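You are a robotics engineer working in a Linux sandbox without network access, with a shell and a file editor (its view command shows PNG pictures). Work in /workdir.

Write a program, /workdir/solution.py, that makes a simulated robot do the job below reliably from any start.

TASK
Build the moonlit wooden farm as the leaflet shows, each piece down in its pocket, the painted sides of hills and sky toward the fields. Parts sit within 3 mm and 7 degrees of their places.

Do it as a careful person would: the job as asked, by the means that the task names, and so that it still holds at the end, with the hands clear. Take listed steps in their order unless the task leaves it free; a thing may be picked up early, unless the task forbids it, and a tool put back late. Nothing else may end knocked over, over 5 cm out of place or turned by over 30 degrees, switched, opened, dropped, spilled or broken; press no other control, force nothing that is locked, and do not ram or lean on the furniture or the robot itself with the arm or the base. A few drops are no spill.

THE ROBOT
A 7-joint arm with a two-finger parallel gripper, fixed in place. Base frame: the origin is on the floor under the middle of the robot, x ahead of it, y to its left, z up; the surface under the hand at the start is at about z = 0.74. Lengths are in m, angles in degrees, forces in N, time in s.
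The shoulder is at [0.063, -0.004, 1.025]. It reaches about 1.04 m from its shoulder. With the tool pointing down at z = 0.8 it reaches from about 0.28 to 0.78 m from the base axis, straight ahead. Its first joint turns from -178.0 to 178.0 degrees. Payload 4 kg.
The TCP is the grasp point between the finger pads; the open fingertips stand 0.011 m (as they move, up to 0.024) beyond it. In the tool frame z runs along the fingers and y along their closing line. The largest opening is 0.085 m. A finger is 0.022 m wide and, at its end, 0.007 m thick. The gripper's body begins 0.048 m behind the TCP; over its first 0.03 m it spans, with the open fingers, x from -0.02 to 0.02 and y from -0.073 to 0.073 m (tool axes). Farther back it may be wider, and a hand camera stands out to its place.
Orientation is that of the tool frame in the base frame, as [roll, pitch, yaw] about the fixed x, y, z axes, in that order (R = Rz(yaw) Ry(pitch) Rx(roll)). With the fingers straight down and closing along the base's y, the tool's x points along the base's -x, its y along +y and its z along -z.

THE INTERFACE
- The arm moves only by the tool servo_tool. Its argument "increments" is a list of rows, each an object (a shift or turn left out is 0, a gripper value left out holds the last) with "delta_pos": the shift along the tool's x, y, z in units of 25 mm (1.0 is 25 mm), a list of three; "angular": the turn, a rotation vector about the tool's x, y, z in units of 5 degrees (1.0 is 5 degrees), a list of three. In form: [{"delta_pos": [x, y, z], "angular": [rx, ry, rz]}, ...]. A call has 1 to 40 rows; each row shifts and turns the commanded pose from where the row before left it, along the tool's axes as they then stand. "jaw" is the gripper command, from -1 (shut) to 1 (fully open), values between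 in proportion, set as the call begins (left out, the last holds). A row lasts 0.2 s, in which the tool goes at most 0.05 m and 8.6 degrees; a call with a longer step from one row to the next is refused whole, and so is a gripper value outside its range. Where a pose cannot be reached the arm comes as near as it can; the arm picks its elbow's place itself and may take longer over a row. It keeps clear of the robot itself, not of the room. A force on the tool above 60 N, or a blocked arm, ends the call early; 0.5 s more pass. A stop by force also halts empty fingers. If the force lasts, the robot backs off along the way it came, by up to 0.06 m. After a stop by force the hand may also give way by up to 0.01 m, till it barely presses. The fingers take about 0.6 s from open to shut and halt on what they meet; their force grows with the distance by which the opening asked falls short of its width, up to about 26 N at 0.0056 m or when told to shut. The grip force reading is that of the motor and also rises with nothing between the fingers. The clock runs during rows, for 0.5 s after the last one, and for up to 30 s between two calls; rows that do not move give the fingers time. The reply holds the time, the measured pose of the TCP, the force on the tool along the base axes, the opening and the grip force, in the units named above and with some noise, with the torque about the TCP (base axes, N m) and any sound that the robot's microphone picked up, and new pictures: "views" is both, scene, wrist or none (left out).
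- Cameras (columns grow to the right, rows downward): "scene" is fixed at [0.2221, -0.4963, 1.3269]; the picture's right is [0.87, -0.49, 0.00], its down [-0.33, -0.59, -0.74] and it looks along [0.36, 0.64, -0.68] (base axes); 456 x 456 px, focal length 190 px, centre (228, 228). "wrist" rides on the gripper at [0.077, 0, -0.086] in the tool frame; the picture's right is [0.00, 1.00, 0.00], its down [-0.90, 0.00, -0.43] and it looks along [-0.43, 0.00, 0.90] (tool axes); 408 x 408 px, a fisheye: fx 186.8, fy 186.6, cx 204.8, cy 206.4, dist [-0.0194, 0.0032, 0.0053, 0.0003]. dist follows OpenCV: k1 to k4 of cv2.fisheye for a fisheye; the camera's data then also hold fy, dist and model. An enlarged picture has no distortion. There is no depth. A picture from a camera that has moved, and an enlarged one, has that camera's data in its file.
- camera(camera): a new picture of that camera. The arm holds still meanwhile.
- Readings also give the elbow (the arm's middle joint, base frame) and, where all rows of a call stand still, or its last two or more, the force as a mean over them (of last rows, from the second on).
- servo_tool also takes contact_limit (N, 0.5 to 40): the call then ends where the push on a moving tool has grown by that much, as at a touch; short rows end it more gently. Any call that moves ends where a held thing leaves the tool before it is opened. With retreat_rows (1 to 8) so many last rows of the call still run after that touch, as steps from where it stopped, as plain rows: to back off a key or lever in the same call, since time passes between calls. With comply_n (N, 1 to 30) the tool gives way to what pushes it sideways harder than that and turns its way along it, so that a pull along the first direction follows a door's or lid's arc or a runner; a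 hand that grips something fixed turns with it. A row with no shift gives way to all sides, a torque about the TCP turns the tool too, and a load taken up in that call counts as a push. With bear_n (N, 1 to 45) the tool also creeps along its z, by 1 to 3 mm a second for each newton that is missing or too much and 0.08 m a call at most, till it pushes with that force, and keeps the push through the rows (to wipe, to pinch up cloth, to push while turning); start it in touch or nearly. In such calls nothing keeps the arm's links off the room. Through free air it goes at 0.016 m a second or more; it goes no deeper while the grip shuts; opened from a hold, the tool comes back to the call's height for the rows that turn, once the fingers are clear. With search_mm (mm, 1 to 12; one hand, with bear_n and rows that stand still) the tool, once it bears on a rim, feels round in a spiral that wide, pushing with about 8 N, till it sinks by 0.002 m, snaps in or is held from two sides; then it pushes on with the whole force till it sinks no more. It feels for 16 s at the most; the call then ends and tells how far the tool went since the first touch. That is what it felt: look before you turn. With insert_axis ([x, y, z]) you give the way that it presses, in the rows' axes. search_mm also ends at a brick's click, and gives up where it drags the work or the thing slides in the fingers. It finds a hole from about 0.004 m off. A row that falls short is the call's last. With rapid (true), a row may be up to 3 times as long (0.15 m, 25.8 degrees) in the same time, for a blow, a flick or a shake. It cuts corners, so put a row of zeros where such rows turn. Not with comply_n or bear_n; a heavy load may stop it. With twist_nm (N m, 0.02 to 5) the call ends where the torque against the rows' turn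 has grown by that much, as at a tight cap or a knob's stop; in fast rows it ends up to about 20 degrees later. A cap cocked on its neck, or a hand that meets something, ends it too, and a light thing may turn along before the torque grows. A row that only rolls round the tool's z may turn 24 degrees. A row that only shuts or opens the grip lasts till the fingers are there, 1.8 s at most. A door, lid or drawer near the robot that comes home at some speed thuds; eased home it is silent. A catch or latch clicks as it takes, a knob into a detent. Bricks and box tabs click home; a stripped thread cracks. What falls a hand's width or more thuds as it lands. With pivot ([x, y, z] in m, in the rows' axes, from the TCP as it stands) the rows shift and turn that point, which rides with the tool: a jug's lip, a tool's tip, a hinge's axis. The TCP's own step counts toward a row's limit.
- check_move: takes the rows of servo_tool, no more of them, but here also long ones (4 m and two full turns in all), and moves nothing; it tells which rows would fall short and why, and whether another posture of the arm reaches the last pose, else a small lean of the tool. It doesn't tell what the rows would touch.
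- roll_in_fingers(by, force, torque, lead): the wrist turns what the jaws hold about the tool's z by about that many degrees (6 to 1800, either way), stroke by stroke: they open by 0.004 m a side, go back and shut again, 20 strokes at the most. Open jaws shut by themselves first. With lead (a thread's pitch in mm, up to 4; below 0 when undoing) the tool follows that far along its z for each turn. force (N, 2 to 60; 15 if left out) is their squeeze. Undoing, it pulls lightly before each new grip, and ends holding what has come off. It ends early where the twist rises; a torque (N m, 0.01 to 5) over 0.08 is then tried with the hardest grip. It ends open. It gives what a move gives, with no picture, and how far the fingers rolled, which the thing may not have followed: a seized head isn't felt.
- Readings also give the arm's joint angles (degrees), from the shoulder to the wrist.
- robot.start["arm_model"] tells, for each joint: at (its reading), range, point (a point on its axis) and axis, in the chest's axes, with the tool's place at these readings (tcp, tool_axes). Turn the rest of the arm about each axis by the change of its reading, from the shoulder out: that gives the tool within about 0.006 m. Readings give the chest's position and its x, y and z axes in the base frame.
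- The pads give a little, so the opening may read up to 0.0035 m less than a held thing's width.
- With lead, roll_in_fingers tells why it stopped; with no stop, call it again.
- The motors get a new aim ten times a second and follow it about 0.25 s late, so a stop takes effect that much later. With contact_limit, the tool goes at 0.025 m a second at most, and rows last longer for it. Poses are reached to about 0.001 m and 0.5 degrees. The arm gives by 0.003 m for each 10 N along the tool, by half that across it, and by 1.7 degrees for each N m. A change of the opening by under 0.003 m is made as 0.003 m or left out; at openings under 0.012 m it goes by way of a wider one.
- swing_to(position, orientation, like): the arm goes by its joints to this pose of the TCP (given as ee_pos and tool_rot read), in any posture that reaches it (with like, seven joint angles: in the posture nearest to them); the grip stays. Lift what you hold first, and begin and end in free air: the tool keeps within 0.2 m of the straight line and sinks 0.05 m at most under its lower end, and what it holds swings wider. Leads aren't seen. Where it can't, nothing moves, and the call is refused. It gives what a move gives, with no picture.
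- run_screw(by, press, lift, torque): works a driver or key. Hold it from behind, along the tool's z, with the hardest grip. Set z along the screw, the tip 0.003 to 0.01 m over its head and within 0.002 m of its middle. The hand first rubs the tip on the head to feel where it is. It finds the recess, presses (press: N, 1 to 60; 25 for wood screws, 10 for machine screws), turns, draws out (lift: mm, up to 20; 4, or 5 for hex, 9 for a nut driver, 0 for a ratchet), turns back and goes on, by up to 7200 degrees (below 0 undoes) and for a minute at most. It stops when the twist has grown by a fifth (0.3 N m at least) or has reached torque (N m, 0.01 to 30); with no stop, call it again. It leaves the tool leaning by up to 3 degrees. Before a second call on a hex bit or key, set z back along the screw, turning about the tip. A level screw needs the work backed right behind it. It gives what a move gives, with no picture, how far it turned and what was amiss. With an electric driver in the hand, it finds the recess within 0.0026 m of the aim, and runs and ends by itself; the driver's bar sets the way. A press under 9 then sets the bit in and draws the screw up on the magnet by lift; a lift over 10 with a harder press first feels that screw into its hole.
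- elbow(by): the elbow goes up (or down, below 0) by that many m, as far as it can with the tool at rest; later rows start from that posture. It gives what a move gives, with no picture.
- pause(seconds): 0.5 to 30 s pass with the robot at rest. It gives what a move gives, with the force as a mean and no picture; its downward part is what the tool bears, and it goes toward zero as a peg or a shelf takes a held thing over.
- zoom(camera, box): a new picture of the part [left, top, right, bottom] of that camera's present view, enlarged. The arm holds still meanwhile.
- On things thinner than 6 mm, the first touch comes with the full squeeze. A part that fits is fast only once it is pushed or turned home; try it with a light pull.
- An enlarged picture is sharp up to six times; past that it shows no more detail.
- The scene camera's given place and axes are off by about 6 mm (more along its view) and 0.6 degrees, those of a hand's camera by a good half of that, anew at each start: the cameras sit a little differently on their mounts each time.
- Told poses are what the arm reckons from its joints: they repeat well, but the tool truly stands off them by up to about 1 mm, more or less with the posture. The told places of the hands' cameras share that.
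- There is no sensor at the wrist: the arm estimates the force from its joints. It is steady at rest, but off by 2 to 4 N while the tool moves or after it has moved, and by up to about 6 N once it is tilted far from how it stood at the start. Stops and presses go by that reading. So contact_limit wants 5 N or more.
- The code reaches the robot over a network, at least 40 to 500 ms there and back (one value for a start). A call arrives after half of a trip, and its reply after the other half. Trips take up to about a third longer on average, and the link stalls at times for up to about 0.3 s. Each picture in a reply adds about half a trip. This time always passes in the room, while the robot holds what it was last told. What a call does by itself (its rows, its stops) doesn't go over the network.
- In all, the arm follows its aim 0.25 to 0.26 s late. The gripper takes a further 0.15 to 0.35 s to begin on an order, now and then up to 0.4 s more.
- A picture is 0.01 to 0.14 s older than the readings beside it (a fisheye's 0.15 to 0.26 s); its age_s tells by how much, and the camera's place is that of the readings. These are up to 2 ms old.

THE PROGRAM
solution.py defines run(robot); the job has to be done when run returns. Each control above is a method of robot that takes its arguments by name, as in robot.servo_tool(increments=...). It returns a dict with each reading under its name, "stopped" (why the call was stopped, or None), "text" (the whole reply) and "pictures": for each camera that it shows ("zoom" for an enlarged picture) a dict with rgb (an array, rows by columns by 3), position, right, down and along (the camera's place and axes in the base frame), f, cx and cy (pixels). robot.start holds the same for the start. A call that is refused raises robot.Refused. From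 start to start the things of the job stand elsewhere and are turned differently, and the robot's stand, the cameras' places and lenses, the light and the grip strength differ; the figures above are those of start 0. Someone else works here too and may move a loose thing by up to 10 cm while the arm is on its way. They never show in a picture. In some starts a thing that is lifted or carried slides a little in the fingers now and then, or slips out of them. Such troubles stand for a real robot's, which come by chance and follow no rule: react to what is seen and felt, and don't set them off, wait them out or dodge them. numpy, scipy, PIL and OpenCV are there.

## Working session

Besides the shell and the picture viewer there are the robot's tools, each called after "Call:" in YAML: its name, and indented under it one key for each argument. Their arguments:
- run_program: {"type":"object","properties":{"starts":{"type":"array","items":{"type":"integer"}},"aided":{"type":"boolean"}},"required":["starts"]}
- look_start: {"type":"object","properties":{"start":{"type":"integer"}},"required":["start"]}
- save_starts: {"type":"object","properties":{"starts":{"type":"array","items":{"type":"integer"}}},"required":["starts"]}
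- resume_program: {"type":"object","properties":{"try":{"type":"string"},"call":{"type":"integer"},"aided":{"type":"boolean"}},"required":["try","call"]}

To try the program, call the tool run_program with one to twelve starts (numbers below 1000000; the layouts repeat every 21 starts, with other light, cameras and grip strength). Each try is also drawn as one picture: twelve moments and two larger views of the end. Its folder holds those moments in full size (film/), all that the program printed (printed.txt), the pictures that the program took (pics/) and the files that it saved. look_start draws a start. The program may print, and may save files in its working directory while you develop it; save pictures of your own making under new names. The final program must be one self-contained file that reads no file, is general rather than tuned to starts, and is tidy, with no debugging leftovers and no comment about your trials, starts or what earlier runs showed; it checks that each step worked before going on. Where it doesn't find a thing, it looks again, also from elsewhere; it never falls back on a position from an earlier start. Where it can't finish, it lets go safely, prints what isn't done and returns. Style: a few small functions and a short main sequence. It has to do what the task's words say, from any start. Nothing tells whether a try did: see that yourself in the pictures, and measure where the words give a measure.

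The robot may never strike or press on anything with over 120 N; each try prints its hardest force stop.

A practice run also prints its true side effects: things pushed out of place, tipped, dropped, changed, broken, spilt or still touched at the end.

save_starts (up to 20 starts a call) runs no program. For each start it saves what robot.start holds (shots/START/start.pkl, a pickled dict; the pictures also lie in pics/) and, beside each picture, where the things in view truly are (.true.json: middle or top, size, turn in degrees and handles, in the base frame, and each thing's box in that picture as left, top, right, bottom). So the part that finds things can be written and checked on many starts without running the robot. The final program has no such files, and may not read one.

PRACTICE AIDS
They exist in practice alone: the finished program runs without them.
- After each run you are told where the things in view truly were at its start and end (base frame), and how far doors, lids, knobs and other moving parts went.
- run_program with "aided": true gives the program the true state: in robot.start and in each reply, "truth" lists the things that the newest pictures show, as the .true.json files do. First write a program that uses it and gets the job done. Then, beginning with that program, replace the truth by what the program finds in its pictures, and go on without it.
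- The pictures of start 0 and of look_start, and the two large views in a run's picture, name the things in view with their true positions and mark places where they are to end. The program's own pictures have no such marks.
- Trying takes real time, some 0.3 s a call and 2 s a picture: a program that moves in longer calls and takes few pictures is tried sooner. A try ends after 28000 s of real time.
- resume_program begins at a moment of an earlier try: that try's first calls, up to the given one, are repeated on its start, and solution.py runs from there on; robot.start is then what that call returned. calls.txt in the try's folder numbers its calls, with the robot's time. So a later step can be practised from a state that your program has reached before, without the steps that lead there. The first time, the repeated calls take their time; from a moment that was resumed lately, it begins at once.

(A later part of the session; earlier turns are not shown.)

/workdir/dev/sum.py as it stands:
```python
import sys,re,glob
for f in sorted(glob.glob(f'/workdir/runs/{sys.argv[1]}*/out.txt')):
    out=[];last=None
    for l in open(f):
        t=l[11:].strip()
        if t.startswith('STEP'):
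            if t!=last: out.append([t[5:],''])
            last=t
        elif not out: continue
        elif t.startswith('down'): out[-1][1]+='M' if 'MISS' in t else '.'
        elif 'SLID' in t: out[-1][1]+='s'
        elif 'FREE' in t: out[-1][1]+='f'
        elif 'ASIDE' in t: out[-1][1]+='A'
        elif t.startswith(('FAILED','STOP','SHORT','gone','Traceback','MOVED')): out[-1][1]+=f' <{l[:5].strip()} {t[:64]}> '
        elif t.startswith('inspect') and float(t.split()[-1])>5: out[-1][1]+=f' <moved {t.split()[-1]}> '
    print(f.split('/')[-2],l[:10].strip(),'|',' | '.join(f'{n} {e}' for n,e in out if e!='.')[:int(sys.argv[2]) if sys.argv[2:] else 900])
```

Call:
run_program:
  starts: [27,28,29,30,35,37,38,39]

```text
start 27: the program ran to its end; ended at 1464 s after 951 calls; force stops 0; side effects: none; picture: runs/020_start27/film.png
truly, at the start (base frame, m): night sky panel middle [0.295, 0.756, 0.823], turned -45.0 degrees; olive hill panel middle [0.256, 0.717, 0.801], turned -45.0 degrees; wide green hill middle [0.173, 0.722, 0.79], turned -45.0 degrees; narrow green hill middle [0.267, 0.629, 0.789], turned -45.0 degrees; wooden moon middle [0.107, 0.696, 0.821], turned -45.0 degrees; wooden tree middle [0.121, 0.644, 0.782], turned -44.0 degrees; wooden tree middle [0.054, 0.647, 0.782], turned 46.0 degrees; wooden tree middle [0.196, 0.506, 0.782], turned 34.0 degrees; green field tile middle [0.263, 0.426, 0.758], turned 145.0 degrees; red field tile middle [0.105, 0.59, 0.758], turned -28.0 degrees; olive field tile middle [0.151, 0.532, 0.758], turned 76.0 degrees; wooden barn middle [0.616, 0.438, 0.769], turned -25.0 degrees; barn roof middle [0.315, 0.347, 0.76], turned 149.0 degrees; wooden farmhouse middle [0.475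, 0.199, 0.771], turned -164.0 degrees; farmhouse roof middle [0.542, 0.267, 0.761], turned -154.0 degrees; wooden chimney middle [0.672, 0.195, 0.763], turned -49.0 degrees
truly, at the end (base frame, m): night sky panel middle [0.48, 0.545, 0.83], turned -45.0 degrees; olive hill panel middle [0.443, 0.509, 0.809], turned -45.0 degrees; wide green hill middle [0.388, 0.541, 0.798], turned -45.0 degrees; narrow green hill middle [0.484, 0.444, 0.797], turned -45.0 degrees; wooden moon middle [0.476, 0.483, 0.837], turned -47.0 degrees; wooden tree middle [0.456, 0.362, 0.794], turned -46.0 degrees; wooden tree middle [0.435, 0.457, 0.794], turned -15.0 degrees; wooden tree middle [0.409, 0.482, 0.794], turned 17.0 degrees; green field tile middle [0.308, 0.479, 0.77], turned -180.0 degrees; red field tile middle [0.35, 0.437, 0.77], turned -90.0 degrees; olive field tile middle [0.393, 0.394, 0.77], turned 90.0 degrees; wooden barn middle [0.33, 0.537, 0.781], turned -45.0 degrees; barn roof middle [0.33, 0.536, 0.808], turned 135.0 degrees; wooden farmhouse middle [0.461, 0.416, 0.783], turned 135.0 degrees; farmhouse roof middle [0.461, 0.416, 0.813], turned 135.0 degrees; wooden chimney middle [0.461, 0.416, 0.825], turned -45.0 degrees
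Not done: moon, sky

start 28: the program ran to its end; ended at 1153 s after 706 calls; force stops 0; side effects: none; picture: runs/020_start28/film.png
truly, at the start (base frame, m): night sky panel middle [0.543, 0.376, 0.823], turned -90.0 degrees; olive hill panel middle [0.488, 0.376, 0.801], turned -90.0 degrees; wide green hill middle [0.433, 0.438, 0.79], turned -90.0 degrees; narrow green hill middle [0.433, 0.306, 0.789], turned -90.0 degrees; wooden moon middle [0.368, 0.466, 0.821], turned -90.0 degrees; wooden tree middle [0.368, 0.401, 0.786], turned -90.0 degrees; wooden tree middle [0.294, 0.108, 0.782], turned -135.0 degrees; green field tile middle [0.315, 0.407, 0.758], turned 160.0 degrees; red field tile middle [0.294, 0.471, 0.758], turned 40.0 degrees; olive field tile middle [0.279, 0.197, 0.758], turned 47.0 degrees; wooden barn middle [0.384, -0.114, 0.769], turned 53.0 degrees; barn roof middle [0.227, -0.165, 0.756], turned -83.0 degrees; wooden farmhouse middle [0.424, -0.298, 0.771], turned 12.0 degrees; farmhouse roof middle [0.391, -0.209, 0.761], turned 32.0 degrees; wooden chimney middle [0.394, -0.334, 0.746], turned 93.0 degrees; wooden silo middle [0.556, 0.084, 0.78], turned 102.0 degrees
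truly, at the end (base frame, m): night sky panel middle [0.516, 0.097, 0.831], turned -90.0 degrees; olive hill panel middle [0.478, 0.097, 0.809], turned -90.0 degrees; wide green hill middle [0.456, 0.158, 0.798], turned -90.0 degrees; narrow green hill middle [0.456, 0.021, 0.797], turned -90.0 degrees; wooden moon middle [0.497, 0.062, 0.829], turned -90.0 degrees; wooden tree middle [0.43, 0.066, 0.794], turned -148.0 degrees; wooden tree middle [0.378, -0.016, 0.794], turned 149.0 degrees; wooden tree middle [0.43, 0.102, 0.794], turned -150.0 degrees; green field tile middle [0.356, 0.172, 0.77], turned 135.0 degrees; red field tile middle [0.356, 0.111, 0.77], turned -45.0 degrees; olive field tile middle [0.356, 0.051, 0.77], turned 45.0 degrees; wooden barn middle [0.413, 0.196, 0.781], turned 90.0 degrees; barn roof middle [0.413, 0.197, 0.808], turned 90.0 degrees; wooden farmhouse middle [0.42, 0.018, 0.783], turned 90.0 degrees; farmhouse roof middle [0.42, 0.019, 0.813], turned 90.0 degrees; wooden chimney middle [0.42, 0.018, 0.825], turned -90.0 degrees
The farm is built.

start 29: the program ran to its end; ended at 1176 s after 759 calls; force stops 0; side effects: none; picture: runs/020_start29/film.png
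truly, at the start (base frame, m): night sky panel middle [0.685, -0.295, 0.823], turned -135.0 degrees; olive hill panel middle [0.646, -0.256, 0.801], turned -135.0 degrees; wide green hill middle [0.651, -0.173, 0.79], turned -135.0 degrees; narrow green hill middle [0.558, -0.267, 0.789], turned -135.0 degrees; wooden moon middle [0.625, -0.108, 0.821], turned -135.0 degrees; wooden tree middle [0.506, -0.187, 0.782], turned -4.0 degrees; wooden tree middle [0.567, -0.481, 0.773], turned -131.0 degrees; green field tile middle [0.517, -0.13, 0.758], turned -135.0 degrees; red field tile middle [0.547, -0.064, 0.758], turned -180.0 degrees; olive field tile middle [0.402, -0.225, 0.758], turned -144.0 degrees; wooden barn middle [0.071, -0.468, 0.767], turned 172.0 degrees; barn roof middle [0.25, -0.656, 0.76], turned -65.0 degrees; wooden farmhouse middle [0.185, -0.7, 0.771], turned 104.0 degrees; farmhouse roof middle [0.001, -0.543, 0.76], turned 141.0 degrees; wooden chimney middle [0.435, -0.577, 0.763], turned 180.0 degrees; wooden silo middle [0.049, -0.593, 0.78], turned -47.0 degrees
truly, at the end (base frame, m): night sky panel middle [0.469, -0.474, 0.831], turned -135.0 degrees; olive hill panel middle [0.442, -0.447, 0.809], turned -135.0 degrees; wide green hill middle [0.47, -0.387, 0.798], turned -135.0 degrees; narrow green hill middle [0.374, -0.484, 0.797], turned -135.0 degrees; wooden moon middle [0.43, -0.485, 0.829], turned -135.0 degrees; wooden tree middle [0.291, -0.456, 0.794], turned -121.0 degrees; wooden tree middle [0.411, -0.409, 0.794], turned -32.0 degrees; wooden tree middle [0.386, -0.435, 0.794], turned -136.0 degrees; green field tile middle [0.408, -0.308, 0.77], turned -180.0 degrees; red field tile middle [0.366, -0.35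, 0.77], turned 90.0 degrees; olive field tile middle [0.323, -0.393, 0.77], turned 180.0 degrees; wooden barn middle [0.466, -0.33, 0.781], turned -135.0 degrees; barn roof middle [0.466, -0.33, 0.808], turned 45.0 degrees; wooden farmhouse middle [0.346, -0.461, 0.783], turned 45.0 degrees; farmhouse roof middle [0.345, -0.461, 0.813], turned -135.0 degrees; wooden chimney middle [0.345, -0.461, 0.825], turned -136.0 degrees
The farm is built.

start 30: the program ran to its end; ended at 1167 s after 742 calls; force stops 0; side effects: none; picture: runs/020_start30/film.png
truly, at the start (base frame, m): night sky panel middle [0.721, -0.189, 0.823], turned -135.0 degrees; olive hill panel middle [0.682, -0.15, 0.801], turned -135.0 degrees; wide green hill middle [0.687, -0.067, 0.79], turned -135.0 degrees; narrow green hill middle [0.593, -0.161, 0.789], turned -135.0 degrees; wooden moon middle [0.66, -0.002, 0.821], turned -135.0 degrees; wooden tree middle [0.769, -0.217, 0.773], turned 57.0 degrees; wooden tree middle [0.572, -0.09, 0.786], turned -135.0 degrees; wooden tree middle [0.354, -0.183, 0.782], turned -139.0 degrees; green field tile middle [0.544, -0.012, 0.758], turned -135.0 degrees; red field tile middle [0.593, 0.037, 0.758], turned -135.0 degrees; olive field tile middle [0.516, -0.078, 0.758], turned 89.0 degrees; wooden barn middle [0.295, -0.591, 0.769], turned 102.0 degrees; barn roof middle [0.068, -0.424, 0.76], turned -73.0 degrees; wooden farmhouse middle [0.289, -0.415, 0.771], turned 180.0 degrees; farmhouse roof middle [0.144, -0.54, 0.761], turned 154.0 degrees; wooden chimney middle [0.233, -0.301, 0.763], turned -2.0 degrees
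truly, at the end (base frame, m): night sky panel middle [0.504, -0.368, 0.831], turned -135.0 degrees; olive hill panel middle [0.477, -0.341, 0.809], turned -135.0 degrees; wide green hill middle [0.506, -0.281, 0.798], turned -135.0 degrees; narrow green hill middle [0.408, -0.379, 0.797], turned -135.0 degrees; wooden moon middle [0.466, -0.379, 0.829], turned -135.0 degrees; wooden tree middle [0.327, -0.349, 0.794], turned 90.0 degrees; wooden tree middle [0.422, -0.328, 0.794], turned 180.0 degrees; wooden tree middle [0.447, -0.304, 0.794], turned -162.0 degrees; green field tile middle [0.444, -0.202, 0.77], turned -180.0 degrees; red field tile middle [0.402, -0.244, 0.77], turned 180.0 degrees; olive field tile middle [0.359, -0.287, 0.77], turned 90.0 degrees; wooden barn middle [0.501, -0.224, 0.781], turned -135.0 degrees; barn roof middle [0.501, -0.225, 0.808], turned 45.0 degrees; wooden farmhouse middle [0.381, -0.355, 0.783], turned -135.0 degrees; farmhouse roof middle [0.381, -0.356, 0.813], turned -135.0 degrees; wooden chimney middle [0.381, -0.356, 0.825], turned -45.0 degrees
The farm is built.

start 35: the program ran to its end; ended at 1389 s after 684 calls; force stops 0; side effects: none; picture: runs/020_start35/film.png
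truly, at the start (base frame, m): night sky panel middle [0.721, -0.189, 0.823], turned -135.0 degrees; olive hill panel middle [0.682, -0.15, 0.801], turned -135.0 degrees; wide green hill middle [0.687, -0.067, 0.79], turned -135.0 degrees; narrow green hill middle [0.593, -0.161, 0.789], turned -135.0 degrees; wooden moon middle [0.66, -0.002, 0.821], turned -135.0 degrees; wooden tree middle [0.427, -0.13, 0.782], turned -169.0 degrees; wooden tree middle [0.685, -0.295, 0.773], turned -8.0 degrees; wooden tree middle [0.52, -0.031, 0.782], turned 117.0 degrees; green field tile middle [0.371, -0.173, 0.758], turned -6.0 degrees; red field tile middle [0.581, 0.009, 0.758], turned -14.0 degrees; olive field tile middle [0.494, -0.103, 0.758], turned -122.0 degrees; wooden barn middle [0.245, -0.675, 0.769], turned -148.0 degrees; barn roof middle [0.212, -0.518, 0.76], turned -135.0 degrees; wooden farmhouse middle [0.138, -0.576, 0.771], turned 65.0 degrees; farmhouse roof middle [0.12, -0.43, 0.761], turned 49.0 degrees; wooden chimney middle [0.187, -0.325, 0.763], turned -172.0 degrees
truly, at the end (base frame, m): night sky panel middle [0.504, -0.368, 0.831], turned -135.0 degrees; olive hill panel middle [0.477, -0.341, 0.809], turned -135.0 degrees; wide green hill middle [0.506, -0.281, 0.798], turned -135.0 degrees; narrow green hill middle [0.409, -0.379, 0.797], turned -135.0 degrees; wooden moon middle [0.466, -0.38, 0.829], turned -135.0 degrees; wooden tree middle [0.422, -0.328, 0.794], turned 165.0 degrees; wooden tree middle [0.327, -0.35, 0.794], turned -70.0 degrees; wooden tree middle [0.447, -0.304, 0.794], turned 90.0 degrees; green field tile middle [0.443, -0.202, 0.77], turned 0.0 degrees; red field tile middle [0.401, -0.244, 0.77],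 turned -90.0 degrees; olive field tile middle [0.359, -0.287, 0.77], turned -180.0 degrees; wooden barn middle [0.502, -0.224, 0.781], turned -135.0 degrees; barn roof middle [0.502, -0.224, 0.808], turned -135.0 degrees; wooden farmhouse middle [0.381, -0.355, 0.783], turned 45.0 degrees; farmhouse roof middle [0.381, -0.356, 0.813], turned 45.0 degrees; wooden chimney middle [0.381, -0.356, 0.825], turned -135.0 degrees
The farm is built.

start 37: the program ran to its end; ended at 1295 s after 869 calls; force stops 0; side effects: none; picture: runs/020_start37/film.png
truly, at the start (base frame, m): night sky panel middle [0.685, -0.295, 0.823], turned -135.0 degrees; olive hill panel middle [0.646, -0.256, 0.801], turned -135.0 degrees; wide green hill middle [0.651, -0.173, 0.79], turned -135.0 degrees; narrow green hill middle [0.558, -0.267, 0.789], turned -135.0 degrees; wooden moon middle [0.625, -0.108, 0.821], turned -135.0 degrees; wooden tree middle [0.529, -0.132, 0.782], turned -62.0 degrees; wooden tree middle [0.537, -0.196, 0.786], turned -135.0 degrees; wooden tree middle [0.431, -0.204, 0.782], turned 62.0 degrees; green field tile middle [0.652, -0.387, 0.754], turned -69.0 degrees; red field tile middle [0.559, -0.089, 0.758], turned 41.0 degrees; olive field tile middle [0.5, -0.172, 0.758], turned 137.0 degrees; wooden barn middle [0.351, -0.629, 0.769], turned 73.0 degrees; barn roof middle [0.178, -0.361, 0.758], turned 167.0 degrees; wooden farmhouse middle [0.101, -0.469, 0.771], turned 79.0 degrees; farmhouse roof middle [0.129, -0.687, 0.761], turned 133.0 degrees; wooden chimney middle [0.21, -0.749, 0.763], turned 101.0 degrees
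truly, at the end (base frame, m): night sky panel middle [0.469, -0.474, 0.831], turned -135.0 degrees; olive hill panel middle [0.442, -0.447, 0.809], turned -135.0 degrees; wide green hill middle [0.47, -0.387, 0.798], turned -135.0 degrees; narrow green hill middle [0.374, -0.484, 0.797], turned -135.0 degrees; wooden moon middle [0.43, -0.485, 0.829], turned -135.0 degrees; wooden tree middle [0.292, -0.456, 0.794], turned -76.0 degrees; wooden tree middle [0.412, -0.41, 0.794], turned -165.0 degrees; wooden tree middle [0.386, -0.434, 0.794], turned 29.0 degrees; green field tile middle [0.409, -0.308, 0.77], turned -90.0 degrees; red field tile middle [0.366, -0.35, 0.77], turned 0.0 degrees; olive field tile middle [0.324, -0.393, 0.77], turned 90.0 degrees; wooden barn middle [0.466, -0.33, 0.781], turned 45.0 degrees; barn roof middle [0.467, -0.33, 0.808], turned -135.0 degrees; wooden farmhouse middle [0.346, -0.462, 0.783], turned 45.0 degrees; farmhouse roof middle [0.345, -0.462, 0.813], turned -135.0 degrees; wooden chimney middle [0.345, -0.462, 0.825], turned 135.0 degrees
The farm is built.

start 38: the program ran to its end; ended at 1393 s after 726 calls; force stops 0; side effects: none; picture: runs/020_start38/film.png
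truly, at the start (base frame, m): night sky panel middle [0.685, -0.154, 0.823], turned -135.0 degrees; olive hill panel middle [0.646, -0.115, 0.801], turned -135.0 degrees; wide green hill middle [0.651, -0.032, 0.79], turned -135.0 degrees; narrow green hill middle [0.558, -0.125, 0.789], turned -135.0 degrees; wooden moon middle [0.625, 0.034, 0.821], turned -135.0 degrees; wooden tree middle [0.431, -0.059, 0.782], turned -64.0 degrees; wooden tree middle [0.537, -0.055, 0.786], turned -135.0 degrees; wooden tree middle [0.666, -0.225, 0.773], turned -34.0 degrees; green field tile middle [0.578, 0.093, 0.758], turned -56.0 degrees; red field tile middle [0.375, -0.117, 0.758], turned 140.0 degrees; olive field tile middle [0.487, -0.033, 0.758], turned 70.0 degrees; wooden barn middle [0.14, -0.365, 0.769], turned -114.0 degrees; barn roof middle [0.073, -0.344, 0.76], turned 125.0 degrees; wooden farmhouse middle [0.225, -0.349, 0.771], turned -74.0 degrees; farmhouse roof middle [0.221, -0.233, 0.761], turned -95.0 degrees; wooden chimney middle [0.245, -0.557, 0.763], turned 29.0 degrees
truly, at the end (base frame, m): night sky panel middle [0.469, -0.332, 0.831], turned -135.0 degrees; olive hill panel middle [0.442, -0.305, 0.809], turned -135.0 degrees; wide green hill middle [0.47, -0.246, 0.798], turned -135.0 degrees; narrow green hill middle [0.373, -0.343, 0.797], turned -135.0 degrees; wooden moon middle [0.43, -0.343, 0.829], turned -135.0 degrees; wooden tree middle [0.411, -0.268, 0.794], turned -90.0 degrees; wooden tree middle [0.387, -0.293, 0.794], turned 162.0 degrees; wooden tree middle [0.292, -0.314, 0.794], turned -119.0 degrees; green field tile middle [0.409, -0.166, 0.77], turned -90.0 degrees; red field tile middle [0.366, -0.208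, 0.77], turned 90.0 degrees; olive field tile middle [0.324, -0.251, 0.77], turned 0.0 degrees; wooden barn middle [0.466, -0.189, 0.781], turned 45.0 degrees; barn roof middle [0.465, -0.189, 0.808], turned -135.0 degrees; wooden farmhouse middle [0.345, -0.32, 0.783], turned -135.0 degrees; farmhouse roof middle [0.346, -0.32, 0.813], turned -135.0 degrees; wooden chimney middle [0.346, -0.32, 0.825], turned 45.0 degrees
The farm is built.

start 39: the program ran to its end; ended at 1127 s after 794 calls; force stops 0; side effects: none; picture: runs/020_start39/film.png
truly, at the start (base frame, m): night sky panel middle [0.721, -0.118, 0.823], turned -135.0 degrees; olive hill panel middle [0.682, -0.079, 0.801], turned -135.0 degrees; wide green hill middle [0.687, 0.004, 0.79], turned -135.0 degrees; narrow green hill middle [0.593, -0.09, 0.789], turned -135.0 degrees; wooden moon middle [0.66, 0.069, 0.821], turned -135.0 degrees; wooden tree middle [0.614, 0.023, 0.786], turned -135.0 degrees; wooden tree middle [0.572, -0.019, 0.786], turned -135.0 degrees; wooden tree middle [0.44, -0.054, 0.782], turned 132.0 degrees; green field tile middle [0.561, 0.071, 0.758], turned 94.0 degrees; red field tile middle [0.625, 0.113, 0.758], turned 176.0 degrees; olive field tile middle [0.502, -0.008, 0.758], turned -17.0 degrees; wooden barn middle [0.242, -0.577, 0.769], turned -39.0 degrees; barn roof middle [0.125, -0.508, 0.759], turned 94.0 degrees; wooden farmhouse middle [0.094, -0.383, 0.771], turned -9.0 degrees; farmhouse roof middle [0.367, -0.449, 0.761], turned -145.0 degrees; wooden chimney middle [0.25, -0.44, 0.763], turned -12.0 degrees
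truly, at the end (base frame, m): night sky panel middle [0.504, -0.297, 0.831], turned -135.0 degrees; olive hill panel middle [0.477, -0.27, 0.809], turned -135.0 degrees; wide green hill middle [0.505, -0.211, 0.798], turned -135.0 degrees; narrow green hill middle [0.409, -0.307, 0.797], turned -135.0 degrees; wooden moon middle [0.466, -0.309, 0.829], turned -135.0 degrees; wooden tree middle [0.327, -0.279, 0.794], turned -179.0 degrees; wooden tree middle [0.447, -0.233, 0.794], turned 178.0 degrees; wooden tree middle [0.422, -0.258, 0.794], turned 105.0 degrees; green field tile middle [0.444, -0.131, 0.77], turned 90.0 degrees; red field tile middle [0.402, -0.174, 0.77], turned 90.0 degrees; olive field tile middle [0.359, -0.216, 0.77], turned -90.0 degrees; wooden barn middle [0.502, -0.154, 0.781], turned 45.0 degrees; barn roof middle [0.502, -0.154, 0.808], turned -135.0 degrees; wooden farmhouse middle [0.381, -0.285, 0.783], turned 45.0 degrees; farmhouse roof middle [0.381, -0.285, 0.813], turned -135.0 degrees; wooden chimney middle [0.382, -0.285, 0.825], turned 45.0 degrees
The farm is built.
```

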